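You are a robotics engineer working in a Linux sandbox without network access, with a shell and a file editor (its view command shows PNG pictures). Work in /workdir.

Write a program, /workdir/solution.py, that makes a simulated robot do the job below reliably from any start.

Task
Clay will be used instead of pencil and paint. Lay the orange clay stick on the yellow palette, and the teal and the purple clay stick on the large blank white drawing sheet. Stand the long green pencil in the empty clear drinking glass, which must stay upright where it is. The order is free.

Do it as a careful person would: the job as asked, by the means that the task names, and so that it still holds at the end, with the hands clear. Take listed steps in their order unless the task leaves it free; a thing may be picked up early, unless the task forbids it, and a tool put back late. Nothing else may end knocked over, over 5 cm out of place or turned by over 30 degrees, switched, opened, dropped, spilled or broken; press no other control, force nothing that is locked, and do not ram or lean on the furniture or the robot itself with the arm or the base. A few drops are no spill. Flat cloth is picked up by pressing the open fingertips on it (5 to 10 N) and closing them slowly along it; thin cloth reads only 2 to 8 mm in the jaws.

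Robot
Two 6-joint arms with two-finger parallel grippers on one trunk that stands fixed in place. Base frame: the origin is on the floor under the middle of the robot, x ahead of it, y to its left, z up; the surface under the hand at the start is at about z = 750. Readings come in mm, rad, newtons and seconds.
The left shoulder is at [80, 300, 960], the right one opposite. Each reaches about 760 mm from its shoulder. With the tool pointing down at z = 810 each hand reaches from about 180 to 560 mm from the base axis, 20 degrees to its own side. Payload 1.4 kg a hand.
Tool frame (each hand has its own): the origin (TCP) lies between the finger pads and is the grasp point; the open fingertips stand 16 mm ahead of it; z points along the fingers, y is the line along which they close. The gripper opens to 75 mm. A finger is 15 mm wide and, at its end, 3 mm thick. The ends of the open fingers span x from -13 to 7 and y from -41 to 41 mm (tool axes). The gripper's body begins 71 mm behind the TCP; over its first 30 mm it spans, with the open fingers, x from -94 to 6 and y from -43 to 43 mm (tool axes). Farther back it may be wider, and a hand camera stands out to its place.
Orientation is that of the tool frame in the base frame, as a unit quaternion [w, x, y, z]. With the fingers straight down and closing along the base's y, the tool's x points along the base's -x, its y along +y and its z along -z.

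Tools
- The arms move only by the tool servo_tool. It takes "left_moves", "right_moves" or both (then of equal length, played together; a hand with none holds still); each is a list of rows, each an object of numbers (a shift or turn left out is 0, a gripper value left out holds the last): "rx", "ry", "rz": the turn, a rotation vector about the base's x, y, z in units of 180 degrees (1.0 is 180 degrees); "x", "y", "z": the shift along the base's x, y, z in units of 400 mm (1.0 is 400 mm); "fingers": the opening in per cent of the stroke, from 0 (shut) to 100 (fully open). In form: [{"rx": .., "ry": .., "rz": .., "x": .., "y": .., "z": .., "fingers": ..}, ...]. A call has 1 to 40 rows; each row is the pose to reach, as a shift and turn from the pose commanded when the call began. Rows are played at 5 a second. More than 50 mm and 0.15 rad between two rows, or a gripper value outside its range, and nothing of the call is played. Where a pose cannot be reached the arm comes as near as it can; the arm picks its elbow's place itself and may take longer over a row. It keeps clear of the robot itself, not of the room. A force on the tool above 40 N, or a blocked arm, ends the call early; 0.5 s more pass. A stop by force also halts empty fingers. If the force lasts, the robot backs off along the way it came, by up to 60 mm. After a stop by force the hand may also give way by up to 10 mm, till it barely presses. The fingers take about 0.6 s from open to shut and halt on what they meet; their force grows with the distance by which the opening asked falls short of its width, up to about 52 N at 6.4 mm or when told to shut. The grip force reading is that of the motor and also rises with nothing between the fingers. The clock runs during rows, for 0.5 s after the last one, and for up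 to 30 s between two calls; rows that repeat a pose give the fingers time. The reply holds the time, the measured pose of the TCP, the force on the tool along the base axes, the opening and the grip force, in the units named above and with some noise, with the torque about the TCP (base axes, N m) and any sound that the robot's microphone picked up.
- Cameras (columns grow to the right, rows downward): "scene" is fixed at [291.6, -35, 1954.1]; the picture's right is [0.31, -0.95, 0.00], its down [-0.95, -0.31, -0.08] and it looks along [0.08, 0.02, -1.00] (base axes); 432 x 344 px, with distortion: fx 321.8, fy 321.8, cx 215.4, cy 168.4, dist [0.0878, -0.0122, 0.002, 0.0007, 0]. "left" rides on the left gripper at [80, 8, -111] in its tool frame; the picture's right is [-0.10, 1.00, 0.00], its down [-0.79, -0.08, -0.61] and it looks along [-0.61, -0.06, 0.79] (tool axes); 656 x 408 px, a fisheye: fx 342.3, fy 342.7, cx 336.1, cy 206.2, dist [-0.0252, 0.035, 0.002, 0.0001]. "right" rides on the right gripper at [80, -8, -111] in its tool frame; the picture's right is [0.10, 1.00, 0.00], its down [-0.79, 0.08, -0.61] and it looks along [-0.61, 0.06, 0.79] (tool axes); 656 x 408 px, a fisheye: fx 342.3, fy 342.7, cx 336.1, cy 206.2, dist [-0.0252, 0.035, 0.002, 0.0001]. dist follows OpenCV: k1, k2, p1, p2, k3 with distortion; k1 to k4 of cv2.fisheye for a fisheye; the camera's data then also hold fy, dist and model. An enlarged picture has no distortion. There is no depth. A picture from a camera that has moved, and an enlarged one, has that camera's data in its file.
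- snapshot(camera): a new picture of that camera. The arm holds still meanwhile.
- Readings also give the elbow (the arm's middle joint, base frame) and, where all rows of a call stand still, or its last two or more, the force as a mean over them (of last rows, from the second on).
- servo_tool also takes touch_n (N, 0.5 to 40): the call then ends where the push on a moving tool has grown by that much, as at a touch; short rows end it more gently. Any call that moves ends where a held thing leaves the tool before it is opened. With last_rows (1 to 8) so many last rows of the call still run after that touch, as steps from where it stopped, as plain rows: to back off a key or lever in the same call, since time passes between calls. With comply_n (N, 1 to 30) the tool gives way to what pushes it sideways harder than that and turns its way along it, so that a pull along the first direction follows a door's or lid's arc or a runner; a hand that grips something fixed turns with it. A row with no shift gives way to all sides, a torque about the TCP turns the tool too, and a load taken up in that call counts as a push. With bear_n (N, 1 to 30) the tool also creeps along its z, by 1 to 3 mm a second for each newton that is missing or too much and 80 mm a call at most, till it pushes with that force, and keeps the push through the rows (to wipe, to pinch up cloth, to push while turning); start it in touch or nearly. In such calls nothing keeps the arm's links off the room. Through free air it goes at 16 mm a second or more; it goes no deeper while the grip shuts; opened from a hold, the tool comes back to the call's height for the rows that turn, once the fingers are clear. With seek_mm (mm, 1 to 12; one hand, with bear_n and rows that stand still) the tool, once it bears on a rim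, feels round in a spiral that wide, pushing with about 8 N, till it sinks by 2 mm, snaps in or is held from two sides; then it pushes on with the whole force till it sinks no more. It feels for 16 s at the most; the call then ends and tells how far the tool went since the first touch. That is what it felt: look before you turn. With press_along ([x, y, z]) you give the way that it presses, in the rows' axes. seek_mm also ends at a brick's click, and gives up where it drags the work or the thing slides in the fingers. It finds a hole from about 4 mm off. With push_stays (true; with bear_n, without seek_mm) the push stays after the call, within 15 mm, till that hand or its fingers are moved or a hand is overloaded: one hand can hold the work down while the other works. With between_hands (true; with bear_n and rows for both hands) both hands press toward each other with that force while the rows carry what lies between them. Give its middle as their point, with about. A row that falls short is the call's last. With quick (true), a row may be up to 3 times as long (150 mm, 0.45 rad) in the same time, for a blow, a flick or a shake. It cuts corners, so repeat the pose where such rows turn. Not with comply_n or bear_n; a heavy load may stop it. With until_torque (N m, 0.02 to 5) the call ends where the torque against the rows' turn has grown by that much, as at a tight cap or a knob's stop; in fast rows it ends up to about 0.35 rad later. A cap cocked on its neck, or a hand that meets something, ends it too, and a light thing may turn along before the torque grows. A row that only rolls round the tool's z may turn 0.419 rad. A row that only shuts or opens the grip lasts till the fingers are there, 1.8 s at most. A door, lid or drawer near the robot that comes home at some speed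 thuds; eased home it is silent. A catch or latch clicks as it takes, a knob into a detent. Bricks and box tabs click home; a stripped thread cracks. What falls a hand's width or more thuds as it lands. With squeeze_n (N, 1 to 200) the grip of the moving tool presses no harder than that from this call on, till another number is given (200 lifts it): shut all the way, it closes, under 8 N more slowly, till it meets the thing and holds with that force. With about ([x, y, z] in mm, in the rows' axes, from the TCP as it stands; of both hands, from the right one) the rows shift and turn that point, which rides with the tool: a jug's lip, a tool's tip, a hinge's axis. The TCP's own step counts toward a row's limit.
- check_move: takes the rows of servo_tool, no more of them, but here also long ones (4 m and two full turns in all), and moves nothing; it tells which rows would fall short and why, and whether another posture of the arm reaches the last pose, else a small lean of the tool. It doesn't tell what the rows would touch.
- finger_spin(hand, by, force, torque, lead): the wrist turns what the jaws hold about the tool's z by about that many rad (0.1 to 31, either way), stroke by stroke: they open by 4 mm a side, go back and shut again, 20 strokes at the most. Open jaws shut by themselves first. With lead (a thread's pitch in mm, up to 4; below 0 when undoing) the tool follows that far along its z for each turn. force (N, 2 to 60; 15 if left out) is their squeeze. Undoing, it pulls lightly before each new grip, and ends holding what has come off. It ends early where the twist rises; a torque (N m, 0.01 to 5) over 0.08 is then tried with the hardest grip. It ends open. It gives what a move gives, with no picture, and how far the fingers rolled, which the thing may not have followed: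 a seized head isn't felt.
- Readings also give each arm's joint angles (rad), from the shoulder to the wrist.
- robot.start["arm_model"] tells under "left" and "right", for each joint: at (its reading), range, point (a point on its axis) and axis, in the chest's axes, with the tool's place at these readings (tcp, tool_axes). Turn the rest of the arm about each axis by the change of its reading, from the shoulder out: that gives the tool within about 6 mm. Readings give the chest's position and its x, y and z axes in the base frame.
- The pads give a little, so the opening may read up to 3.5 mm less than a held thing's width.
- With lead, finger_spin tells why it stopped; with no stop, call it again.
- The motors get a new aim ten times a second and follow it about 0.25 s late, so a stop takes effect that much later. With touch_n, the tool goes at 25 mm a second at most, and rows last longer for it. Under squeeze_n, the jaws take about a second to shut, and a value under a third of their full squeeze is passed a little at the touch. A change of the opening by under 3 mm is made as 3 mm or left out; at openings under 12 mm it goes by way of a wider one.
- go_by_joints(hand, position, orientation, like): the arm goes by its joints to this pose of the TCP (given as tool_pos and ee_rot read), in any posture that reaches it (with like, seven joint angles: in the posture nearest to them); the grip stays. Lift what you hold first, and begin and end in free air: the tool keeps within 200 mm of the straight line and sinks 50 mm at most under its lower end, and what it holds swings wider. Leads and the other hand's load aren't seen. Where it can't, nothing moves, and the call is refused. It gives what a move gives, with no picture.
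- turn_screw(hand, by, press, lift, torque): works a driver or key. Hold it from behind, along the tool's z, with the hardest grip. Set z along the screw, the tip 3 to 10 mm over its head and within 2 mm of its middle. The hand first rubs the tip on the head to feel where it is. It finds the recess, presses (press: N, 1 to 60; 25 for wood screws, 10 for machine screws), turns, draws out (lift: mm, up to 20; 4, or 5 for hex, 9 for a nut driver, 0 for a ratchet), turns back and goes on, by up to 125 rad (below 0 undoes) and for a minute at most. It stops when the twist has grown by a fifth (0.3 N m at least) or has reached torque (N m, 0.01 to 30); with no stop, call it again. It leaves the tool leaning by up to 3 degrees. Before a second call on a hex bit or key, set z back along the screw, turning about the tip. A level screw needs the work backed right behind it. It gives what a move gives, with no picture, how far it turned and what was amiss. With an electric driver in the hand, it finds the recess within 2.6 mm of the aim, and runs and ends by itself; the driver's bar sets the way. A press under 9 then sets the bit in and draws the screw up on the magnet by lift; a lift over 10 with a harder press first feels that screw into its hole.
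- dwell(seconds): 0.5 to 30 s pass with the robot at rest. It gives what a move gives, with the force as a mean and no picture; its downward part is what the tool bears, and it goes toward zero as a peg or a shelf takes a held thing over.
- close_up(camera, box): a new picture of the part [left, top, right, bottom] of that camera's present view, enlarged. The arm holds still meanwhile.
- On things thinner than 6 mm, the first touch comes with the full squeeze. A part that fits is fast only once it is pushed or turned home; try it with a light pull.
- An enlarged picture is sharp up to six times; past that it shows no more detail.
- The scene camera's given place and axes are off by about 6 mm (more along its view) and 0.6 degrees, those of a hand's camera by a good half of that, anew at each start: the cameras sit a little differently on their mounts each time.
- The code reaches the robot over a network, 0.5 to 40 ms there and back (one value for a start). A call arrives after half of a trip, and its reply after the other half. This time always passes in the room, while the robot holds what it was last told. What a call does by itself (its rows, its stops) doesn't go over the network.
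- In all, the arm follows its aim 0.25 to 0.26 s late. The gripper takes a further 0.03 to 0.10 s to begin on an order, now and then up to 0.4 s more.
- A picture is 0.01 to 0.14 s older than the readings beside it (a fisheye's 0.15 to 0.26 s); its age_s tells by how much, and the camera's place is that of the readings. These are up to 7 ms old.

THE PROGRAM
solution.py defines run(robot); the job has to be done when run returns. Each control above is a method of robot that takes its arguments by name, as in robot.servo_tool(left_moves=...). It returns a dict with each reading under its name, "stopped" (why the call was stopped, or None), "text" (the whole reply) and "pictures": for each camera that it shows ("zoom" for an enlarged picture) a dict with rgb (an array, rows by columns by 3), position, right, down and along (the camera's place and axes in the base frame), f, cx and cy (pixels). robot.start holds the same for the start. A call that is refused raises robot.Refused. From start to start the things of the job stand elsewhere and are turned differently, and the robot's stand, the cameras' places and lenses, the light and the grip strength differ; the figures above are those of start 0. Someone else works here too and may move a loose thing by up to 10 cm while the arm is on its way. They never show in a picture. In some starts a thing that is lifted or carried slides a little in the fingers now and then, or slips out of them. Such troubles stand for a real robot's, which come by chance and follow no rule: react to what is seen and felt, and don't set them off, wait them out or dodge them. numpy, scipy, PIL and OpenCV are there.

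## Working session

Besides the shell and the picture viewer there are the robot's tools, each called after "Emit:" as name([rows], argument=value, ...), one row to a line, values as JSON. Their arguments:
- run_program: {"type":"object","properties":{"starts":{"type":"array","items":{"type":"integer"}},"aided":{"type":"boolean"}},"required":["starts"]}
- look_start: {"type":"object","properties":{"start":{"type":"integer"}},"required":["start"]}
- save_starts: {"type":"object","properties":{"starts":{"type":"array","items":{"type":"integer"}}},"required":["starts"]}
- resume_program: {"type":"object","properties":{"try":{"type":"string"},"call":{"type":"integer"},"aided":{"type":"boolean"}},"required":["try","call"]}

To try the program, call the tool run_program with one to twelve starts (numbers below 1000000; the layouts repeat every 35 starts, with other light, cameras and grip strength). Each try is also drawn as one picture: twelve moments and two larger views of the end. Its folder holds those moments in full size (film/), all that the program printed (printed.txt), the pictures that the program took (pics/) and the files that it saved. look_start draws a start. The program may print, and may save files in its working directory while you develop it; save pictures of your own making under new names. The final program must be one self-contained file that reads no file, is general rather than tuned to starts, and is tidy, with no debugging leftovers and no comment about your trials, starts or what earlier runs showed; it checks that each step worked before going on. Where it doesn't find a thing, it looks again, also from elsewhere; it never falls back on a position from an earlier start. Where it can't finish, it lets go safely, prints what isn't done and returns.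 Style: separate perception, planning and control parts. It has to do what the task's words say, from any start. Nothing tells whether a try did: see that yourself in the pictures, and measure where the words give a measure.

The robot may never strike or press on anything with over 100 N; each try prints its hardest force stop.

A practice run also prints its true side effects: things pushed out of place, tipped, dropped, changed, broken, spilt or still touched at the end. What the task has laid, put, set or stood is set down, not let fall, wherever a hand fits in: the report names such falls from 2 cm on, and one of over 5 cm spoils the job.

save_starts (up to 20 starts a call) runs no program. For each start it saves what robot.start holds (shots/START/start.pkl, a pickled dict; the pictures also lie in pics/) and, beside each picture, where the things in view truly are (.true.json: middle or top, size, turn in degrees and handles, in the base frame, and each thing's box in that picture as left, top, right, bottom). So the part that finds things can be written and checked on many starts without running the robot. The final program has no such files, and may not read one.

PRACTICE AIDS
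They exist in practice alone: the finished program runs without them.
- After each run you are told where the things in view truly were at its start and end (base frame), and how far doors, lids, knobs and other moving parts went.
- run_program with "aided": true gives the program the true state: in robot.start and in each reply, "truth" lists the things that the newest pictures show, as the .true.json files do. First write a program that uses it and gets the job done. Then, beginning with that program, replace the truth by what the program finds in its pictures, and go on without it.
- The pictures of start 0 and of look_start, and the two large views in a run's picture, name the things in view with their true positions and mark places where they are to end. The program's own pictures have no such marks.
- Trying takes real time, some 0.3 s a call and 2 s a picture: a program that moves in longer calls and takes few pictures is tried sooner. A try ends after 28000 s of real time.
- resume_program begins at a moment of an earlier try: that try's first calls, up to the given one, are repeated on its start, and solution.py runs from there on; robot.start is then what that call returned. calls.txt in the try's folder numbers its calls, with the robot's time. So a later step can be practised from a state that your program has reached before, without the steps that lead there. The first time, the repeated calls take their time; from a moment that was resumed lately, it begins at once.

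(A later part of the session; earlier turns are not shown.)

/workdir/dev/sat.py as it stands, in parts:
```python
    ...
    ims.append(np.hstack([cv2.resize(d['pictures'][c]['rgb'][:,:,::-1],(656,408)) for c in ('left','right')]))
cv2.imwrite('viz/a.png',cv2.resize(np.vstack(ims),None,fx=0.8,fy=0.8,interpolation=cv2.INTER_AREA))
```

```bash
cd /workdir; ls runs/003_start7 runs/003_start7/pics; cut -c1-700 runs/003_start7/printed.txt | grep -v "^{'t'" | head -80; cat runs/003_start7/calls.txt | cut -c1-150 | head -8
```

```text
runs/003_start7:
calls.txt
film
film.png
log.pkl
pics
printed.txt
solution.py

runs/003_start7/pics:
000_left.json
000_left.png
000_right.json
000_right.png
000_scene.json
000_scene.png
016_left.json
016_left.png
017_left.json
017_left.png
018_zoom.json
018_zoom.png
022_scene.json
022_scene.png
023_zoom.json
023_zoom.png
024_zoom.json
024_zoom.png
025_zoom.json
025_zoom.png
026_zoom.json
026_zoom.png
mv left [ 0.  0. 60.] [0. 0. 0.] -> [396.1 302.5 940.8] d [-0.9 -0.3 55.1] [ 0.     0.014 -0.002] [-3.2, 1.9, -3.8] None [] t 0.9 0.73
t: 0.9
left_tool_pos: [396.1, 302.5, 940.8]
left_ee_rot: [-0.007, 0.001, 1.0, 0.004]
left_wrist_force: [-3.2, 1.9, -3.8]
left_torque: [0.0, -0.06, -0.05]
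left_finger_gap: 75.0
left_gripper_force: 0.1
left_joint angles: [-0.003, 0.436, 0.0, 1.447, 1.271, 1.578, -0.005]
left_elbow: [192.0, 299.8, 1199.1]
right_tool_pos: [397.7, -301.4, 884.5]
right_ee_rot: [0.002, 0.001, 1.0, 0.003]
right_wrist_force: [1.4, -0.5, 0.3]
right_torque: [-0.02, 0.01, 0.0]
right_finger_gap: 75.0
right_gripper_force: 0.0
right_joint angles: [-0.007, 0.468, 0.0, 1.628, 1.044, 1.566, -0.005]
right_elbow: [199.1, -301.1, 1196.1]
left joints allow a turn about the tool's z of: [2.094, -2.094]
chest position: [-0.0, -0.0, 960.1]
chest axes: [[1.0, 0.0, 0.0], [0.0, 1.0, 0.0], [0.0, 0.0, 1.0]]
{'stopped': None, 't': 0.9, 'left_tool_pos': [396.1, 302.5, 940.8], 'left_ee_rot': [-0.007, 0.001, 1.0, 0.004], 'left_wrist_force': [-3.2, 1.9, -3.8], 'left_torque': [0.0, -0.06, -0.05], 'left_finger_gap': 75.0, 'left_gripper_force': 0.1, 'left_joint angles': [-0.003, 0.436, 0.0, 1.447, 1.271, 1.578, -0.005], 'left_elbow': [192.0, 299.8, 1199.1], 'right_tool_pos': [397.7, -301.4, 884.5], 'right_ee_rot': [0.002, 0.001, 1.0, 0.003], 'right_wrist_force': [1.4, -0.5, 0.3], 'right_torque': [-0.02, 0.01, 0.0], 'right_finger_gap': 75.0, 'right_gripper_force': 0.0, 'right_joint angles': [-0.007, 0.468, 0.0, 1.628, 1.044, 1.566, -0.005], 'right_elbow': [199.1, -301.1, 1196.1], "left joints allow a tu
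mv left [0. 0. 0.] [0. 0. 0.] -> [396.2 302.8 940.9] d [0.1 0.3 0.1] [ 0.    -0.     0.002] [-0.2, 0.0, -1.2] None [] t 1.7 0.49
mv left [0. 0. 0.] [0. 0. 0.] -> [396.2 302.8 940.9] d [0. 0. 0.] [0. 0. 0.] [-0.4, 0.4, -1.9] None [] t 2.9 0.72
mv left [0. 0. 3.] [0. 0. 0.] -> [396.8 303.2 944.7] d [0.6 0.4 3.8] [ 0.    -0.002 -0.   ] [-3.7, -0.3, -2.7] None [] t 3.6 0.51
mv left [0. 0. 3.] [0. 0. 0.] -> [396.2 302.9 946.6] d [-0.6 -0.3  1.9] [0. 0. 0.] [-0.7, 0.0, -2.4] None [] t 4.3 0.52
mv left [ 0.  0. -3.] [0. 0. 0.] -> [397.3 303.1 946.1] d [ 1.1  0.2 -0.5] [ 0.    -0.004 -0.   ] [2.8, 0.1, 0.0] None [] t 5.1 0.54
mv left [ 0.  0. -3.] [0. 0. 0.] -> [397.1 303.4 943.6] d [-0.2  0.3 -2.5] [0. 0. 0.] [4.1, -0.3, 0.5] None [] t 5.8 0.7
mv left [3. 0. 0.] [0. 0. 0.] -> [397.8 303.1 944.4] d [ 0.7 -0.3  0.8] [-0.    -0.002 -0.   ] [-2.9, 0.8, -2.5] None [] t 6.6 0.52
mv left [3. 0. 0.] [0. 0. 0.] -> [402.  303.2 947.2] d [4.2 0.1 2.8] [-0.002 -0.014 -0.   ] [-4.2, -0.1, -1.1] None [] t 7.3 0.51
mv left [0. 3. 0.] [0. 0. 0.] -> [402.2 304.5 947.1] d [ 0.2  1.3 -0.1] [0. 0. 0.] [-4.0, 0.1, -1.0] None [] t 8.1 0.52
mv left [0. 3. 0.] [0. 0. 0.] -> [402.2 308.1 947.1] d [0.  3.6 0. ] [0. 0. 0.] [-3.3, -2.2, -1.1] None [] t 8.8 0.5
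mv right [ 0.  0. 60.] [0. 0. 0.] -> [ 395.1 -301.8  939.3] d [-2.6 -0.4 54.8] [0.    0.012 0.   ] [-1.1, 0.0, -2.4] None [] t 9.8 0.65
mv left [ -30. -200.   30.] [0. 0. 0.] -> [372.2 106.6 976.8] d [ -30.  -201.5   29.7] [-0.008  0.004 -0.004] [-8.0, 4.9, -3.8] None [] t 11.6 1.27
taken ['stopped', 'text', 'taken', 'truth', 'pictures']
2.24 times; it has an f, cx and cy of its own {'position': array([ 292.9,  116.1, 1087.7]), 'right': array([ 0.1013,  0.9949, -0.0013]), 'down': array([ 0.7836, -0.079 ,  0.6163]), 'along': array([ 0.613 , -0.0634, -0.7876]), 'f': 768.3, 'cx': 351.0, 'cy': 476.8, 'age_s': 0.163, 'rgb': (656, 656, 3)}
mv left [-100.  400.    0.] [0. 0. 0.] -> [272.7 510.5 977.6] d [-99.5 403.9   0.8] [0.018 0.004 0.006] [-4.1, -5.2, -3.6] None [] t 14.8 1.93
mv right [-100. -200.    0.] [0. 0. 0.] -> [ 296.9 -501.   943.9] d [ -98.5 -199.4    4.4] [-0.01  -0.006 -0.002] [-4.5, 3.5, -2.2] None [] t 16.7 1.25
1.72 times; it has an f, cx and cy of its own {'position': array([  83. ,   12.3, 1921.1]), 'right': array([-0.3876, -0.9218,  0.    ]), 'down': array([-0.8678,  0.3649, -0.3374]), 'along': array([ 0.311 , -0.1308, -0.9414]), 'f': 717.7, 'cx': 242.1, 'cy': 185.9, 'age_s': 0.028, 'rgb': (343, 432, 3)}
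4.78 times; it has an f, cx and cy of its own {'position': array([  83. ,   12.3, 1921.1]), 'right': array([-0.3876, -0.9218,  0.    ]), 'down': array([-0.8678,  0.3649, -0.3374]), 'along': array([ 0.311 , -0.1308, -0.9414]), 'f': 1988.5, 'cx': 356.1, 'cy': 373.7, 'age_s': 0.034, 'rgb': (343, 432, 3)}
1.01 times; it has an f, cx and cy of its own {'position': array([  83. ,   12.3, 1921.1]), 'right': array([-0.3876, -0.9218,  0.    ]), 'down': array([-0.8678,  0.3649, -0.3374]), 'along': array([ 0.311 , -0.1308, -0.9414]), 'f': 421.0, 'cx': 215.5, 'cy': 168.3, 'age_s': 0.024, 'rgb': (343, 432, 3)}
{'stopped': None, 'text': 'right hand would fall short: row 1, 2 (row 1: joint 4 at its end (1 is at the shoulder); short by 60.0 mm and 0.0 rad; no clear posture reaches the last pose from here)', 'right hand would fall short': 'row 1, 2 (row 1: joint 4 at its end (1 is at the shoulder); short by 60.0 mm and 0.0 rad; no clear posture reaches the last pose from here)', 'truth': [{'name': 'clay stick', 'centre': [474.0, -205.0, 755.0], 'corners': [[453.0, -175.0, 755.0], [441.0, -190.0, 755.0], [494.0, -235.0, 755.0], [507.0, -220.0, 755.0]], 'top_z': 759.0}, {'name': 'paint palette', 'centre': [275.0, -358.0, 756.0], 'size': [178.0, 214.0, 12.0], 'yaw': 77.0, 'tilt': 0, 'foot_top_z': [750.0,
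1 0.9 s servo_tool
2 1.7 s servo_tool
3 2.9 s servo_tool
4 3.6 s servo_tool
5 4.3 s servo_tool
6 5.1 s servo_tool
7 5.8 s servo_tool
8 6.6 s servo_tool
```

```bash
cd /workdir; cat > dev/show.py <<'E'
import sys, cv2, numpy as np
def tile(ims,cols=3,h=400,out='viz/a.png',labels=None):
    rs=[]
    ims=[cv2.resize(i,(int(i.shape[1]*h/i.shape[0]),h),interpolation=cv2.INTER_AREA if i.shape[0]>h else cv2.INTER_CUBIC) for i in ims]
    if labels:
        for i,l in zip(ims,labels): cv2.putText(i,str(l),(3,16),0,0.55,(0,0,255),2)
    for k in range(0,len(ims),cols): rs.append(np.hstack(ims[k:k+cols]))
    W=max(r.shape[1] for r in rs)
    cv2.imwrite(out,np.vstack([np.pad(r,((0,0),(0,W-r.shape[1]),(0,0))) for r in rs]))
if __name__=='__main__':
    cols=int(sys.argv[1]); h=int(sys.argv[2]); fs=sys.argv[3:]
    tile([cv2.imread(f) for f in fs],cols,h,labels=[f.split('/')[-1][:-4] for f in fs])
E
P=runs/003_start7/pics; python3 dev/show.py 3 400 $P/016_left.png $P/018_zoom.png $P/022_scene.png $P/023_zoom.png $P/024_zoom.png $P/025_zoom.png
python3 -c "
import cv2,numpy as np
for f in ('000_left','016_left','017_left','018_zoom','000_scene','022_scene','023_zoom','024_zoom','025_zoom'):
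    im=cv2.imread('$P/'+f+'.png'); print(f,im.mean((0,1)),np.median(im.reshape(-1,3),0),(im.min(2)>=254).mean())
"
```

```text
000_left [205.81935602 195.5132749  196.24855781] [233. 214. 217.] 0.16890468077474893
016_left [192.81955778 180.97405548 183.5664268 ] [231. 208. 214.] 0.009654471544715448
017_left [195.41599788 185.43261298 188.15669835] [237. 213. 220.] 0.013450502152080344
018_zoom [215.82308243 200.78454045 200.14838405] [254. 227. 221.] 0.0
000_scene [196.71067506 191.4107114  197.71877019] [244. 222. 232.] 0.2606521856158484
022_scene [201.99633936 199.25025571 205.62808866] [252. 234. 243.] 0.3343157838070629
023_zoom [202.56255399 205.12863082 220.8074317 ] [254. 233. 235.] 0.009171525753158407
024_zoom [205.19645557 214.39188533 227.66260393] [254. 231. 233.] 0.00012822589353201597
025_zoom [235.40976946 221.95223248 220.11895989] [255. 240. 236.] 0.00026994924954108627
```

View /workdir/viz/a.png

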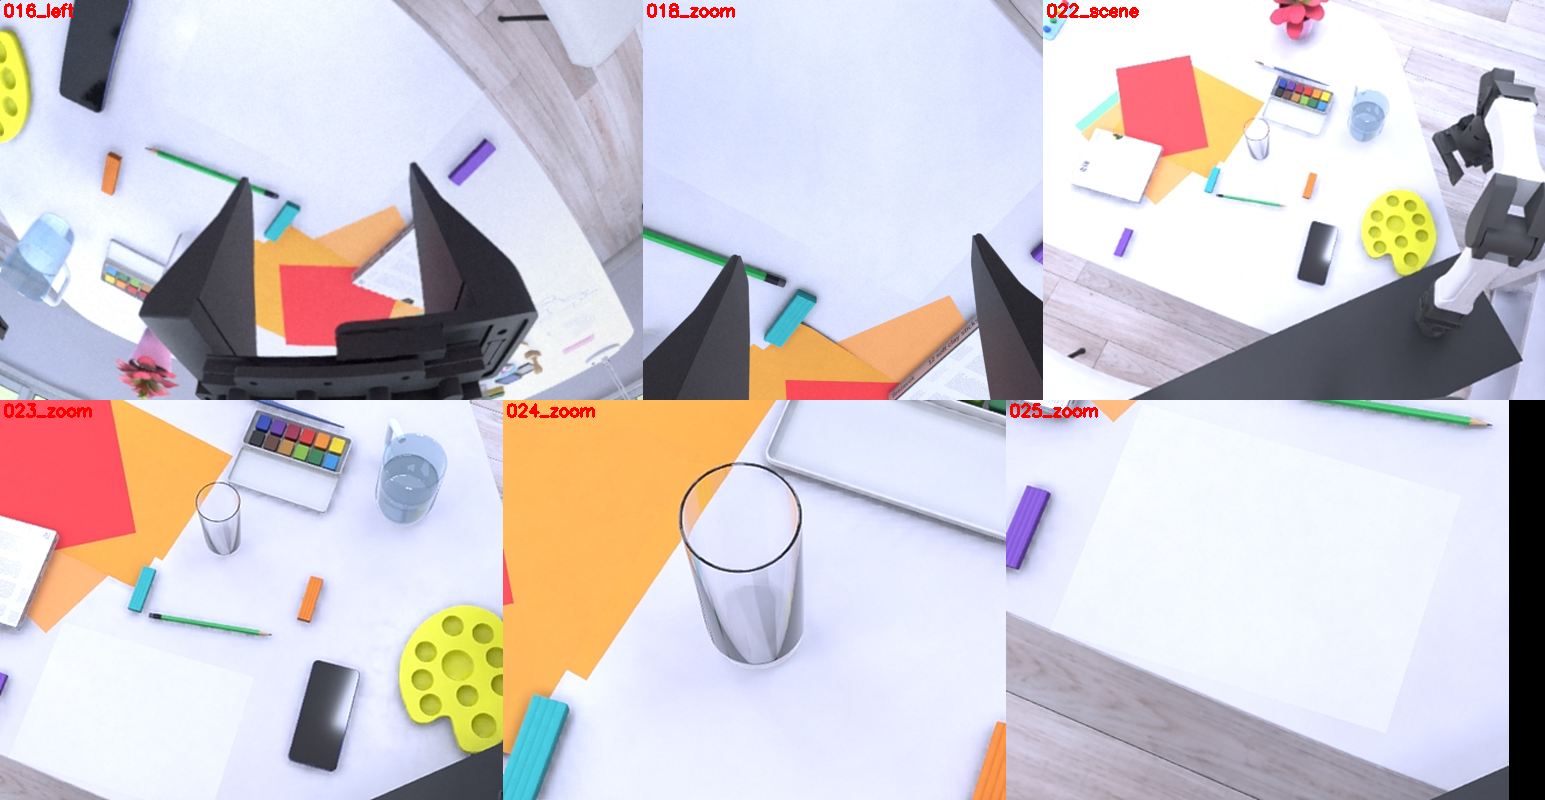

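```bash
cd /workdir
cat > dev/kin.py <<'E'
import numpy as np
from scipy.spatial.transform import Rotation as Rot
DOWN=np.diag([-1.,1.,-1.])
def rot(v): return Rot.from_rotvec(np.asarray(v,float)).as_matrix()
def rotvec(R): return Rot.from_matrix(R).as_rotvec()
def wrap(a): return (a+np.pi)%(2*np.pi)-np.pi
class Kin:
    def __init__(s,m,chest,axes):
        k=[i for i,(lo,hi) in enumerate(m['range']) if hi>lo]; s.k=k
        A=np.array(axes,float).T; c=np.array(chest,float)
        s.at=np.array(m['at'])[k]; s.range=np.array(m['range'])[k]
        s.pts=np.array(m['point'])[k]@A.T+c; s.ax=np.array(m['axis'])[k]@A.T; s.ax/=np.linalg.norm(s.ax,axis=1)[:,None]
        s.p0=A@m['tcp']+c; s.R0=Rot.from_matrix(A@np.array(m['tool_axes']).T).as_matrix()
        W=s.pts[5]+s.ax[5]*((s.pts[4]-s.pts[5])@s.ax[5]); s.W=s.R0.T@(W-s.p0)
        s.sign=np.array([np.sign(s.ax[0,2]),1,1,1,np.sign(-s.ax[4]@s.R0[:,0]),np.sign(s.ax[5]@s.R0[:,2])])
        az,w,pitch,a,b=s._wrist(s.p0[None],s.R0[None])
        pl=lambda P:(P[0]-s.pts[0,0])*np.cos(az[0])+(P[1]-s.pts[0,1])*np.sin(az[0])+1j*P[2]
        s.S=pl(s.pts[1]); s.l1=abs(pl(s.pts[2])-s.S); s.l2=abs(pl(s.pts[3])-pl(s.pts[2])); s.off=(w[0]-pl(s.pts[3]))*np.exp(-1j*pitch[0])
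        s.raw0=s._raw(s.p0[None],s.R0[None])[0][0]
    def _wrist(s,p,R):
        W=p+R@s.W; d=W[:,:2]-s.pts[0,:2]; az=np.arctan2(d[:,1],d[:,0])
        er=np.stack([np.cos(az),np.sin(az),0*az],1); et=np.stack([-np.sin(az),np.cos(az),0*az],1)
        z=R[:,:,2]; a=np.arcsin(np.clip((z*et).sum(1),-1,1)); pitch=np.arctan2((z*er).sum(1),-z[:,2])
        e1=er*np.cos(pitch)[:,None]; e1[:,2]=np.sin(pitch)
        b=np.arctan2((e1*R[:,:,1]).sum(1),-(e1*R[:,:,0]).sum(1))
        return az,np.hypot(d[:,0],d[:,1])+1j*W[:,2],pitch,a,b
    def _raw(s,p,R):
        az,w,pitch,a,b=s._wrist(p,R)
        v=w-s.off*np.exp(1j*pitch)-s.S; L=abs(v)
        c=(L**2-s.l1**2-s.l2**2)/(2*s.l1*s.l2); bend=np.arccos(np.clip(c,-1,1))
        a1=np.angle(v)+np.arctan2(s.l2*np.sin(bend),s.l1+s.l2*np.cos(bend))
        return np.stack([az,-a1,bend,a1-bend-pitch,a,b],1),abs(c)<1
    def ik(s,p,R):
        raw,ok=s._raw(np.atleast_2d(p),np.reshape(R,(-1,3,3)))
        q=s.at+s.sign*(raw-s.raw0)
        m=np.minimum(q-s.range[:,0],s.range[:,1]-q).min(1)
        return q,np.where(ok,m,-1)
    def fk(s,q):
        R=np.eye(3);t=np.zeros(3);js=[]
        for i in range(6):
            js.append((R@s.pts[i]+t,R@s.ax[i]))
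            Ri=rot(s.ax[i]*(q[i]-s.at[i])); t=t+R@(s.pts[i]-Ri@s.pts[i]); R=R@Ri
        return R@s.p0+t,R@s.R0,js
def pose(r,h):
    q=r[h+'_ee_rot']; return np.array(r[h+'_tool_pos']),Rot.from_quat([q[1],q[2],q[3],q[0]]).as_matrix()
E
cat > dev/exp.py <<'E'
import pickle,time
LOG=[]
class Exp:
    def __init__(s,robot):
        s.robot=robot; s.r=robot.start
        s.K={h:Kin(s.r['arm_model'][h],s.r['chest position'],s.r['chest axes']) for h in('left','right')}
        LOG.append(('start',s.r,s.r))
    def rec(s,tag,r):
        LOG.append((tag,r,s.r)); return r
    def rows(s,h,poses,fingers=None,hold=0,quiet=False,**kw):
        p0,R0=pose(s.r,h); rows=[]
        for p,R in list(poses)+[poses[-1]]*hold:
            d=(p-p0)/400; v=rotvec(R@R0.T)/np.pi
            row=dict(x=d[0],y=d[1],z=d[2],rx=v[0],ry=v[1],rz=v[2])
            if fingers is not None: row['fingers']=fingers
            rows.append(row)
        r=s.robot.servo_tool(**{h+'_moves':rows},**kw); s.r=r; p,R=pose(r,h)
        if not quiet: print(h,kw,np.round(poses[-1][0]),'->',p,'err',np.round(p-poses[-1][0],1),np.round(np.degrees(rotvec(R@poses[-1][1].T)),1),'F',r[h+'_wrist_force'],'gap',r[h+'_finger_gap'],r[h+'_gripper_force'],r['stopped'],'t',r['t'])
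        return s.rec('mv',r)
    def line(s,h,p,R=None,step=35,**kw):
        p0,R0=pose(s.r,h); p=np.array(p,float); R=R0 if R is None else R; v=rotvec(R@R0.T)
        n=int(max(1,np.ceil(np.linalg.norm(p-p0)/step),np.ceil(np.linalg.norm(v)/0.12)))
        return s.rows(h,[(p0+(p-p0)*i/n,rot(v*i/n)@R0) for i in range(1,n+1)],**kw)
    def joint(s,h,p,R,**kw):
        K=s.K[h]; q0,_=K.ik(*pose(s.r,h)); q1,m=K.ik(np.array(p,float),R); assert m[0]>0,(m,q1)
        n=int(np.ceil(abs(q1-q0).sum()/0.13))+1
        for n in range(2,41):
            ps=[K.fk(q0[0]+(q1[0]-q0[0])*i/n)[:2] for i in range(n+1)]
            if all(np.linalg.norm(a[0]-b[0])<40 and np.linalg.norm(rotvec(a[1]@b[1].T))<0.13 for a,b in zip(ps,ps[1:])): break
        return s.rows(h,ps[1:],**kw)
    def snap(s,c): return s.rec(c,s.robot.snapshot(camera=c))
    def zoom(s,c,P,half):
        pic=s.robot.start['pictures']['scene']; d=np.array(P)-pic['position']; z=d@pic['along']
        u=pic['cx']+pic['f']*(d@pic['right'])/z; v=pic['cy']+pic['f']*(d@pic['down'])/z; k=half*pic['f']/z
        return s.rec('zoom',s.robot.close_up(camera=c,box=[int(u-k),int(v-k),int(u+k),int(v+k)]))
    def save(s): pickle.dump(LOG,open('log.pkl','wb'))
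E
cat > dev/e2.py <<'E'
def run(robot):
    e=Exp(robot)
    try:
        e.line('right',(350,-450,950))
        Y=lambda d:rot([0,np.radians(d),0]); Z=lambda d:rot([0,0,np.radians(d)]); X=lambda d:rot([np.radians(d),0,0])
        e.line('left',(400,300,960))
        for roll in (0,90,-90):
            R=Z(-38)@Y(-90)@DOWN@Z(roll)
            W=np.array([345,80,1050.]); p=W-R@e.K['left'].W
            e.joint('left',p,R); e.line('left',p,R)
            e.zoom('scene',W+R[:,2]*40,150)
            if roll==0:
                e.line('left',p,R,fingers=0,hold=3); e.zoom('scene',W+R[:,2]*40,150); e.snap('left'); e.line('left',p,R,fingers=100,hold=3)
        e.joint('left',(400,130,850),DOWN)
        for (p,R) in [((400,130),DOWN),((320,40),Z(-60)@DOWN),((500,150),Y(-25)@DOWN)]:
            e.line('left',(*p,850),R); e.line('left',(*p,850),R); e.snap('left')
            e.line('left',(*p,790),R,fingers=50); e.line('left',(*p,790),R); e.snap('left')
            for k in range(2):
                r=e.line('left',(*p,745),R,touch_n=3,step=5); print(r['text'][:200].replace('\n','|'))
                e.rows('left',[pose(e.r,'left')],hold=2)
                e.line('left',(*p,790),R)
            e.line('left',(*p,778),R)
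            for k in range(12):
                p0,R0=pose(e.r,'left'); e.line('left',p0-[0,0,3],R0)
            e.snap('left')
            e.line('left',(*p,850),R,fingers=100)
    finally: e.save()
E
cat dev/kin.py dev/exp.py dev/e2.py > solution.py
python3 - <<'E'
import sys; sys.path.insert(0,'dev')
from kin import *
import pickle
d=pickle.load(open('shots/0/start.pkl','rb'))
for h in('left','right'):
    K=Kin(d['arm_model'][h],d['chest position'],d['chest axes']); print(K.W,K.l1,K.l2,K.off,K.sign)
    q=K.at+np.array([.3,.2,-.3,-.5,.6,1.2]); p,R,_=K.fk(q); print(K.ik(p,R)[0]-q)
L=pickle.load(open('runs/003_start7/log.pkl','rb'))
d=pickle.load(open('shots/7/start.pkl','rb'));K=Kin(d['arm_model']['left'],d['chest position'],d['chest axes'])
for t,r in L:
    if t=='mv': print(np.round(K.ik(*pose(r,'left'))[0][0]-np.array(r['left_joint angles'])[K.k],3))
E
```

```text
[-4.40046972e+01  2.43055207e-02 -1.66251935e+02] 263.9913249772604 252.23944950341271 (-0.09070945783138501-74.01587041828212j) [-1.  1.  1.  1.  1. -1.]
[[ 9.63489499e-06 -5.71865173e-05  2.46177536e-05  5.09173729e-05
  -3.22219933e-05  1.14872488e-05]]
[-4.40136360e+01 -2.05976901e-02 -1.66308290e+02] 263.9934219018991 252.29867216663294 (-0.05905795607392007-73.99398169901572j) [ 1.  1.  1.  1. -1.  1.]
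[[-2.24690364e-05  2.64385523e-05 -8.96044282e-06 -3.18077680e-05
   1.46445202e-05 -7.32805666e-05]]
[ 0.     0.002  0.001 -0.001  0.001  0.   ]
[ 0.001  0.002 -0.    -0.     0.001  0.001]
[ 0.001  0.002 -0.    -0.     0.001  0.001]
[ 0.     0.001 -0.001  0.001  0.001  0.   ]
[ 0.001 -0.002  0.001 -0.002  0.001  0.001]
[ 0.    -0.001  0.001 -0.001  0.001  0.   ]
[-0.001 -0.     0.001 -0.001  0.001 -0.   ]
[ 0.    -0.    -0.    -0.001  0.001  0.   ]
[-0.001  0.     0.    -0.001 -0.001 -0.001]
[-0.    -0.003  0.003 -0.003 -0.001 -0.   ]
[-0.002 -0.003  0.002 -0.001 -0.001 -0.002]
[-0.002 -0.003  0.002 -0.001 -0.001 -0.002]
[ 0.001 -0.001  0.001 -0.001 -0.    -0.   ]
[ 0.     0.001 -0.     0.002  0.     0.   ]
[ 0.    -0.002  0.002 -0.001  0.001  0.   ]
```

Emit:
run_program(starts=[0])

```text
start 0: the program ran to its end; ended at 85 s after 97 calls; force stops 0; side effects: none; picture: runs/004_start0/film.png
truly, at the start (base frame, mm): clay stick middle [474.0, -205.0, 755.0]; paint palette middle [300.0, -334.0, 756.0], turned 17.0 degrees; clay stick middle [587.0, 21.0, 755.0]; drawing sheet middle [410.0, 99.0, 750.0], its own corners [[585.0, 147.0, 750.0], [423.0, 281.0, 750.0], [234.0, 52.0, 750.0], [396.0, -82.0, 750.0]], 100% lying open; clay stick middle [516.0, 276.0, 755.0]; pencil middle [487.0, -59.0, 753.0], turned 49.0 degrees; water glass middle [526.0, -167.0, 816.0], turned 55.0 degrees; mobile phone middle [305.0, -153.0, 754.0], turned 142.0 degrees; phone power button middle [273.0, -174.0, 754.0], slid to -0.0 (shut 0.0, open 1.0); water jug middle [589.0, -405.0, 815.0], turned 175.0 degrees; phone volume button middle [250.0, -155.0, 754.0], slid to -0.0 (shut 0.0, open 1.0); paint box middle [700.0, -269.0, 758.0],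 turned 47.0 degrees; modelling clay box middle [717.0, 231.0, 760.0], turned 140.0 degrees; pale paper sheet middle [757.0, 141.0, 750.0], its own corners [[935.0, 105.0, 750.0], [850.0, 297.0, 750.0], [579.0, 176.0, 750.0], [664.0, -16.0, 750.0]], 100% lying open; clay box flap middle [778.0, 180.0, 759.0], turned to 0.0 degrees (shut 0.0, open 170.0); art brush middle [803.0, -293.0, 755.0], turned 47.0 degrees
truly, at the end (base frame, mm): clay stick middle [474.0, -205.0, 755.0]; paint palette middle [300.0, -334.0, 756.0], turned 17.0 degrees; clay stick middle [587.0, 21.0, 755.0]; drawing sheet middle [398.0, 85.0, 750.0], its own corners [[570.0, 146.0, 750.0], [398.0, 267.0, 750.0], [227.0, 23.0, 750.0], [399.0, -97.0, 750.0]], 100% lying open; clay stick middle [516.0, 276.0, 755.0]; pencil middle [487.0, -59.0, 753.0], turned 49.0 degrees; water glass middle [526.0, -167.0, 816.0], turned 55.0 degrees; modelling clay box middle [717.0, 231.0, 760.0], turned 140.0 degrees; water jug middle [589.0, -405.0, 815.0], turned 175.0 degrees; pale paper sheet middle [757.0, 141.0, 750.0], its own corners [[935.0, 105.0, 750.0], [850.0, 297.0, 750.0], [579.0, 176.0, 750.0], [664.0, -16.0, 750.0]], 100% lying open; clay box flap middle [778.0, 180.0, 759.0], turned to 0.0 degrees (shut 0.0, open 170.0); paper sheet middle [788.0, 146.0, 750.0], its own corners [[967.0, 114.0, 750.0], [878.0, 304.0, 750.0], [609.0, 179.0, 750.0], [698.0, -12.0, 750.0]], 100% lying open; paper sheet middle [774.0, 44.0, 751.0], its own corners [[956.0, 58.0, 750.0], [822.0, 220.0, 751.0], [594.0, 30.0, 755.0], [727.0, -131.0, 750.0]], 100% lying open; mobile phone middle [305.0, -153.0, 754.0], turned 142.0 degrees; paper sheet middle [803.0, -17.0, 750.0], its own corners [[984.0,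 -11.0, 750.0], [858.0, 156.0, 751.0], [621.0, -23.0, 750.0], [748.0, -191.0, 750.0]], 100% lying open; phone volume button middle [250.0, -155.0, 754.0], slid to -0.0 (shut 0.0, open 1.0)
truly, parts that move: phone power button slides from 0 (shut) to 1 (open) mm: -0 at the start, -0 to -0 on the way, -0 at the end; phone volume button slides from 0 (shut) to 1 (open) mm: -0 at the start, -0 to -0 on the way, -0 at the end; clay box flap turns from 0 (shut) to 170 (open) degrees: 0 at the start, 0 to 0 on the way, 0 at the end; clay tray slides from 0 (shut) to 150 (open) mm: -0 at the start, -0 to -0 on the way, -0 at the end
r [ 1.  -0.5 40.2] [-0.1 -0.3 -0. ] F [1.8, 0.2, -0.2] gap 37.7 0.1 stopped in row 4 (left hand): the force on the tool changed by as much as was asked; the commanded pose now lies on the row's line, as far along as the tool got t 73.0
t: 73.0|left_tool_pos: [501.0, 149.5, 785.2]|left_ee_rot: [0.219, 0.0, 0.976, -0.001]|left_wrist_force: [1.8, 0.2, -0.2]|left_torque: [-0.03, 0.03, 0.0]|left_finger_gap: 37.7|left_gripper_force: 0.1|l
left {} [501. 150. 785.] -> [500.2 150.1 784.6] err [-0.8  0.6 -0.6] [ 0.   0.2 -0.1] F [-2.3, 0.2, 0.3] gap 37.7 0.0 None t 74.1
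left {} [500. 150. 790.] -> [497.6 151.4 784.4] err [-2.4  1.4 -5.6] [ 0.1  0.5 -0.1] F [0.9, -0.2, -3.6] gap 37.7 0.1 None t 74.8
left {} [500. 150. 778.] -> [499.7 149.1 784.7] err [-0.3 -0.9  6.7] [ 0.  -0.1 -0.2] F [-2.8, 1.5, 2.2] gap 37.7 0.0 None t 75.5
left {} [500. 149. 782.] -> [501.5 148.8 785.2] err [ 1.8 -0.3  3.5] [-0.1 -0.5  0.1] F [-1.4, 0.2, 1.8] gap 37.7 0.1 None t 76.2
left {} [502. 149. 782.] -> [502.8 148.6 784. ] err [ 1.3 -0.2  1.8] [-0.1 -0.1  0.1] F [-0.4, 0.7, 1.6] gap 37.7 0.1 None t 77.0
left {} [503. 149. 781.] -> [503.8 147.8 781.9] err [ 1.  -0.8  0.9] [-0.1 -0.2 -0. ] F [-0.5, 1.3, 2.0] gap 37.7 0.1 None t 77.7
left {} [504. 148. 779.] -> [504.7 147.5 779.9] err [ 0.9 -0.3  1. ] [ 0.  -0.1 -0.1] F [0.4, 0.4, 2.2] gap 37.7 0.1 None t 78.4
left {} [505. 148. 777.] -> [503.9 148.  776.5] err [-0.8  0.5 -0.4] [0. 0. 0.] F [0.7, -0.6, 2.1] gap 37.7 0.0 None t 79.1
left {} [504. 148. 774.] -> [503.7 147.9 773.6] err [-0.2 -0.1  0.1] [ 0.   0.1 -0. ] F [1.5, 0.6, 1.7] gap 37.7 0.1 None t 79.8
left {} [504. 148. 771.] -> [504.2 147.7 770.1] err [ 0.5 -0.2 -0.5] [0. 0. 0.] F [0.5, 0.1, 2.2] gap 37.7 0.3 None t 80.5
left {} [504. 148. 767.] -> [505.  147.6 770.1] err [ 0.8 -0.1  3. ] [-0.  -0.4  0.1] F [-0.1, -0.2, 2.4] gap 37.7 0.1 None t 81.3
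left {} [505. 148. 767.] -> [506.2 146.8 769.8] err [ 1.2 -0.8  2.7] [-0.1 -0.2 -0. ] F [-1.0, -0.1, 3.6] gap 37.7 0.5 None t 82.0
left {} [506. 147. 767.] -> [507.3 146.8 769.5] err [1.1 0.  2.7] [ 0.  -0.2  0. ] F [-3.6, 1.3, 5.6] gap 37.7 0.5 None t 82.7
left {} [507. 147. 766.] -> [508.8 146.8 769.3] err [1.5 0.  2.8] [-0.1 -0.4  0.1] F [-3.3, 0.8, 6.2] gap 38.0 0.3 None t 83.4
left {} [509. 147. 766.] -> [511.1 146.4 769.2] err [ 2.3 -0.4  2.9] [-0.  -0.6  0. ] F [-3.8, 0.3, 6.1] gap 38.0 0.5 None t 84.1
left {} [500. 150. 850.] -> [489.9 152.4 824.7] err [-10.1   2.4 -25.3] [0.8 2.7 0.2] F [-0.3, 0.8, -2.1] gap 74.8 0.0 None t 85.2
```

```bash
cd /workdir; grep -v "^t:" runs/004_start0/printed.txt | cut -c1-175 | sed -n '1,62p'; P=runs/004_start0/pics; ls $P | grep png | tr '\n' ' '; python3 dev/show.py 2 690 $(ls $P/*zoom.png)
```

```text
right {} [ 350. -450.  950.] -> [ 347.7 -449.1  945.9] err [-2.3  0.9 -4.1] [-0.   0.9 -0.1] F [-1.5, 1.1, -1.9] gap 75.1 0.0 None t 1.5
left {} [400. 300. 960.] -> [397.4 299.2 953.2] err [-2.6 -0.8 -6.8] [-0.1  0.8 -0. ] F [1.2, -0.4, -1.9] gap 75.1 0.1 None t 2.7
left {} [ 476.  -22. 1006.] -> [ 479.7  -19.4 1005.4] err [ 3.7  3.  -0.6] [0.2 0.4 0.5] F [3.4, -1.5, -2.9] gap 75.1 0.1 None t 6.0
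left {} [ 476.  -22. 1006.] -> [ 475.7  -23.4 1007.5] err [-0.3 -1.   1.5] [-0.1 -0.3 -0.2] F [3.2, -2.0, -0.4] gap 75.1 0.1 None t 6.7
left {} [ 476.  -22. 1006.] -> [ 475.6  -23.3 1007.9] err [-0.4 -0.9  1.9] [-0.3 -0.2 -0.2] F [3.1, -1.3, -1.6] gap 0.0 40.4 None t 8.0
left {} [ 476.  -22. 1006.] -> [ 475.7  -22.4 1006.6] err [-0.3 -0.   0.6] [ 0.  -0.2 -0.1] F [1.5, -1.2, -0.2] gap 75.1 0.0 None t 9.4
left {} [ 503.   12. 1050.] -> [ 502.6   11.7 1047.5] err [-0.5 -0.6 -2.5] [ 0.   0.7 -0.5] F [1.1, -0.5, 0.4] gap 75.1 0.0 None t 12.5
left {} [ 503.   12. 1050.] -> [ 503.1   12.7 1048.2] err [-0.   0.4 -1.8] [ 0.2  0.5 -0.1] F [0.1, -0.3, -4.0] gap 75.1 0.0 None t 13.2
left {} [ 449.  -57. 1050.] -> [ 447.7  -57.5 1049.4] err [-1.2 -0.5 -0.6] [ 2.   1.1 -0.2] F [-0.5, 0.6, -1.0] gap 75.1 0.2 None t 18.7
left {} [ 449.  -57. 1050.] -> [ 448.7  -57.  1063.4] err [-0.2  0.  13.4] [-1.  -0.9 -0.2] F [0.0, 0.2, 2.9] gap 75.1 0.1 None t 19.5
left {} [400. 130. 850.] -> [399.9 127.1 846.2] err [-0.1 -2.9 -3.8] [ 0.  -0.6  0.1] F [-8.2, 3.0, -0.5] gap 75.1 0.0 None t 23.3
left {} [400. 130. 850.] -> [401.1 130.2 849.1] err [ 1.1  0.2 -0.9] [ 0.2 -0.1  0.1] F [0.2, -1.9, -0.6] gap 75.1 0.0 None t 24.0
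left {} [400. 130. 850.] -> [400.3 130.8 849.1] err [ 0.3  0.8 -0.9] [0.1 0.1 0.1] F [-6.9, 2.0, 0.1] gap 75.1 0.0 None t 24.7
left {} [400. 130. 790.] -> [401.9 129.6 796.2] err [ 1.9 -0.4  6.2] [-0.1 -0.5  0. ] F [1.9, -1.0, 2.4] gap 38.0 0.1 None t 25.7
left {} [400. 130. 790.] -> [399.4 131.7 788.8] err [-0.6  1.7 -1.2] [ 0.1  0.3 -0.3] F [-2.9, 0.0, 1.7] gap 38.0 0.0 None t 26.4
left {'touch_n': 3} [400. 130. 745.] -> [400.1 130.9 768.4] err [ 0.1  0.9 23.4] [ 0.2  0.5 -0.5] F [0.4, -1.0, -0.3] gap 38.0 0.1 stopped in row 6 (left hand): the force on t
left {} [400. 131. 768.] -> [400.  130.6 768.4] err [-0.1 -0.3  0. ] [0. 0. 0.] F [-0.7, -0.6, -0.5] gap 38.0 0.1 None t 29.2
left {} [400. 130. 790.] -> [397.2 132.1 784.7] err [-2.8  2.1 -5.3] [ 0.2  0.7 -0.1] F [0.0, -0.2, -2.5] gap 38.0 0.0 None t 29.9
left {'touch_n': 3} [400. 130. 745.] -> [397.1 131.1 784.1] err [-2.9  1.1 39.1] [ 0.2  0.7 -0.2] F [0.1, -0.6, 0.4] gap 38.0 0.2 stopped in row 2 (left hand): the force on th
left {} [397. 131. 784.] -> [397.1 131.1 784.2] err [0.  0.  0.1] [-0.  -0.1 -0. ] F [-0.5, -0.2, 0.1] gap 38.0 0.0 None t 31.9
left {} [400. 130. 790.] -> [396.3 131.4 785.6] err [-3.7  1.4 -4.4] [0.2 0.9 0. ] F [4.5, -1.6, -3.1] gap 38.0 0.2 None t 32.6
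left {} [400. 130. 778.] -> [403.8 128.5 783.3] err [ 3.8 -1.5  5.3] [-0.3 -0.9  0. ] F [1.3, -0.7, 0.6] gap 38.0 0.1 None t 33.3
left {} [404. 128. 780.] -> [404.5 128.1 782.7] err [ 0.7 -0.4  2.4] [-0.1 -0.2 -0. ] F [0.3, 0.8, 0.7] gap 38.0 0.0 None t 34.1
left {} [404. 128. 780.] -> [405.8 128.3 782.3] err [1.3 0.2 2.6] [-0.  -0.2  0.1] F [-2.3, 1.1, 2.1] gap 38.0 0.0 None t 34.8
left {} [406. 128. 779.] -> [406.1 127.4 780.3] err [ 0.3 -0.9  1. ] [-0.1 -0.1 -0.1] F [0.4, 0.1, 1.9] gap 38.0 0.1 None t 35.5
left {} [406. 127. 777.] -> [405.7 127.6 776. ] err [-0.4  0.2 -1.3] [0.1 0.2 0. ] F [-2.4, 1.4, 3.0] gap 38.0 0.1 None t 36.2
left {} [406. 128. 773.] -> [405.9 127.2 773.3] err [ 0.2 -0.4  0.3] [-0.1 -0.2 -0. ] F [-0.5, 0.3, 1.1] gap 38.0 0.2 None t 36.9
left {} [406. 127. 770.] -> [406.4 127.1 770.5] err [ 0.5 -0.1  0.2] [0. 0. 0.] F [-0.5, 0.3, 2.3] gap 38.0 0.1 None t 37.6
left {} [406. 127. 768.] -> [406.  127.3 767.9] err [-0.4  0.2  0.4] [0. 0. 0.] F [-2.2, 1.2, 2.7] gap 38.0 0.1 None t 38.4
left {} [406. 127. 765.] -> [406.  127.  767.2] err [ 0.  -0.3  2.3] [-0.   0.1 -0. ] F [-1.0, 0.4, 3.1] gap 38.0 0.1 None t 39.1
left {} [406. 127. 764.] -> [406.  127.1 766.9] err [0.  0.1 2.7] [0. 0. 0.] F [-1.3, 1.2, 4.2] gap 38.0 0.0 None t 39.8
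left {} [406. 127. 764.] -> [405.9 126.8 766.3] err [-0.1 -0.3  2.4] [ 0.  -0.  -0.1] F [-1.2, 0.1, 7.4] gap 38.0 0.1 None t 40.5
left {} [406. 127. 763.] -> [406.  127.1 766.1] err [0.1 0.3 2.8] [-0.   0.   0.1] F [-2.6, 0.9, 7.8] gap 38.0 0.0 None t 41.2
left {} [406. 127. 763.] -> [406.  127.1 765.9] err [0.  0.  2.8] [0. 0. 0.] F [-2.8, 1.1, 9.1] gap 38.0 0.1 None t 42.0
left {} [400. 130. 850.] -> [394.  132.2 825. ] err [ -6.    2.2 -25. ] [ 0.7  1.3 -0. ] F [-1.8, 1.4, -3.3] gap 74.8 0.0 None t 43.1
left {} [320.  40. 850.] -> [322.8  42.3 849.4] err [ 2.8  2.3 -0.6] [-0.1  0.6  0.4] F [3.7, -3.0, -1.5] gap 74.8 0.2 None t 45.4
left {} [320.  40. 850.] -> [320.6  38.6 850.8] err [ 0.6 -1.4  0.8] [-0.2  0.1 -0.2] F [6.0, -4.5, -0.6] gap 74.8 0.1 None t 46.1
left {} [320.  40. 790.] -> [322.1  37.1 800.2] err [ 2.1 -2.9 10.2] [-1.1 -0.8 -0.1] F [-0.4, 1.3, 2.6] gap 38.0 0.1 None t 47.0
left {} [320.  40. 790.] -> [319.1  41.1 790. ] err [-0.9  1.1  0. ] [ 0.1 -0.5 -0. ] F [1.0, -0.6, 1.7] gap 38.0 0.1 None t 47.8
left {'touch_n': 3} [320.  40. 745.] -> [317.3  42.4 787.4] err [-2.7  2.4 42.4] [ 0.6  0.2 -0.1] F [-0.8, 1.2, -0.2] gap 38.0 0.0 stopped in row 2 (left hand): the force on t
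left {} [317.  42. 787.] -> [317.3  42.8 787.5] err [0.  0.4 0.1] [-0.1  0.1  0.1] F [-0.7, 0.8, 0.2] gap 38.0 0.0 None t 49.8
left {} [320.  40. 790.] -> [319.7  40.5 790.9] err [-0.3  0.5  0.9] [ 0.3  0.1 -0. ] F [-1.9, 3.2, -1.0] gap 38.0 0.0 None t 50.5
left {'touch_n': 3} [320.  40. 745.] -> [320.6  40.5 787.8] err [ 0.6  0.5 42.8] [ 0.4 -0.1  0.1] F [-1.6, 2.1, 0.4] gap 38.0 0.0 stopped in row 3 (left hand): the force on th
left {} [321.  40. 788.] -> [320.5  40.2 787.9] err [-0.1 -0.3  0.1] [-0.1  0.1  0. ] F [0.3, -0.9, -0.8] gap 38.0 0.0 None t 52.8
left {} [320.  40. 790.] -> [320.   40.2 788.5] err [ 0.   0.2 -1.5] [ 0.3  0.1 -0.3] F [0.6, 0.3, -1.6] gap 38.0 0.1 None t 53.5
left {} [320.  40. 778.] -> [323.5  37.1 784.6] err [ 3.5 -2.9  6.6] [-0.9 -0.8  0.1] F [3.2, -3.9, 0.2] gap 38.0 0.1 None t 54.2
left {} [324.  37. 782.] -> [322.   37.4 782.7] err [-1.5  0.3  1.1] [ 0.2  0.  -0.2] F [-0.9, 0.2, 2.0] gap 38.0 0.1 None t 54.9
left {} [322.  37. 780.] -> [321.7  37.6 780. ] err [-0.3  0.2  0.3] [ 0.1  0.2 -0. ] F [-0.8, 1.0, 0.8] gap 38.0 0.1 None t 55.6
left {} [322.  38. 777.] -> [322.5  36.7 777.9] err [ 0.8 -0.9  0.9] [-0.3 -0.2 -0. ] F [0.3, -0.1, 2.3] gap 38.0 0.1 None t 56.4
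left {} [322.  37. 775.] -> [322.7  36.6 774.7] err [ 0.2 -0.1 -0.2] [0.2 0.  0. ] F [1.3, -0.3, 1.1] gap 38.0 0.1 None t 57.1
left {} [323.  37. 772.] -> [322.8  36.2 771.7] err [ 0.1 -0.4  0. ] [-0.1 -0.1  0. ] F [0.1, -0.8, 1.0] gap 38.0 0.0 None t 57.8
left {} [323.  36. 769.] -> [322.8  35.9 768.7] err [ 0.  -0.3  0. ] [ 0.1  0.1 -0. ] F [0.5, -0.1, 1.2] gap 38.0 0.1 None t 58.5
left {} [323.  36. 766.] -> [322.4  36.3 767.3] err [-0.4  0.4  1.6] [-0.1 -0.1  0. ] F [-0.9, 0.7, 2.9] gap 37.7 0.1 None t 59.2
left {} [322.  36. 764.] -> [322.6  36.4 767.2] err [0.2 0.1 2.9] [0. 0. 0.] F [0.1, -0.4, 4.2] gap 37.7 0.1 None t 60.0
left {} [323.  36. 764.] -> [322.7  36.5 767. ] err [0.1 0.1 2.8] [-0.1  0.1  0.1] F [0.5, -0.3, 6.4] gap 37.7 0.0 None t 60.7
left {} [323.  36. 764.] -> [322.9  36.9 766.7] err [0.2 0.4 2.7] [0. 0. 0.] F [-0.2, 0.3, 8.6] gap 37.7 0.0 None t 61.4
left {} [323.  37. 764.] -> [322.6  36.6 766.6] err [-0.3 -0.3  2.9] [ 0.  -0.  -0.1] F [0.5, -0.1, 8.6] gap 37.7 0.0 None t 62.1
left {} [323.  37. 764.] -> [322.6  36.6 766.4] err [0.  0.  2.8] [-0.   0.   0.1] F [0.1, 0.5, 9.7] gap 37.7 0.0 None t 62.8
left {} [320.  40. 850.] -> [317.6  42.6 824.3] err [ -2.4   2.6 -25.7] [ 1.   0.8 -0.2] F [-1.6, 2.6, -1.7] gap 74.8 0.1 None t 63.9
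left {} [500. 150. 850.] -> [496.  147.4 855.2] err [-4.  -2.6  5.2] [-0.3 -0.2 -0.7] F [-1.0, 0.1, -0.4] gap 74.8 0.2 None t 66.5
left {} [500. 150. 850.] -> [499.2 150.3 851.5] err [-0.8  0.3  1.5] [-0.  -0.2  0.2] F [-8.7, 2.5, 0.7] gap 74.8 0.0 None t 67.2
left {} [500. 150. 790.] -> [507.1 149.4 793.3] err [ 7.1 -0.6  3.3] [-0.2 -0.9  0.5] F [0.9, -0.1, 3.2] gap 37.7 0.0 None t 68.1
000_left.png 000_right.png 000_scene.png 006_zoom.png 008_zoom.png 009_left.png 014_zoom.png 018_zoom.png 023_left.png 026_left.png 049_left.png 054_left.png 057_left.png 080_left.png 085_left.png 088_left.png 111_left.png 
```

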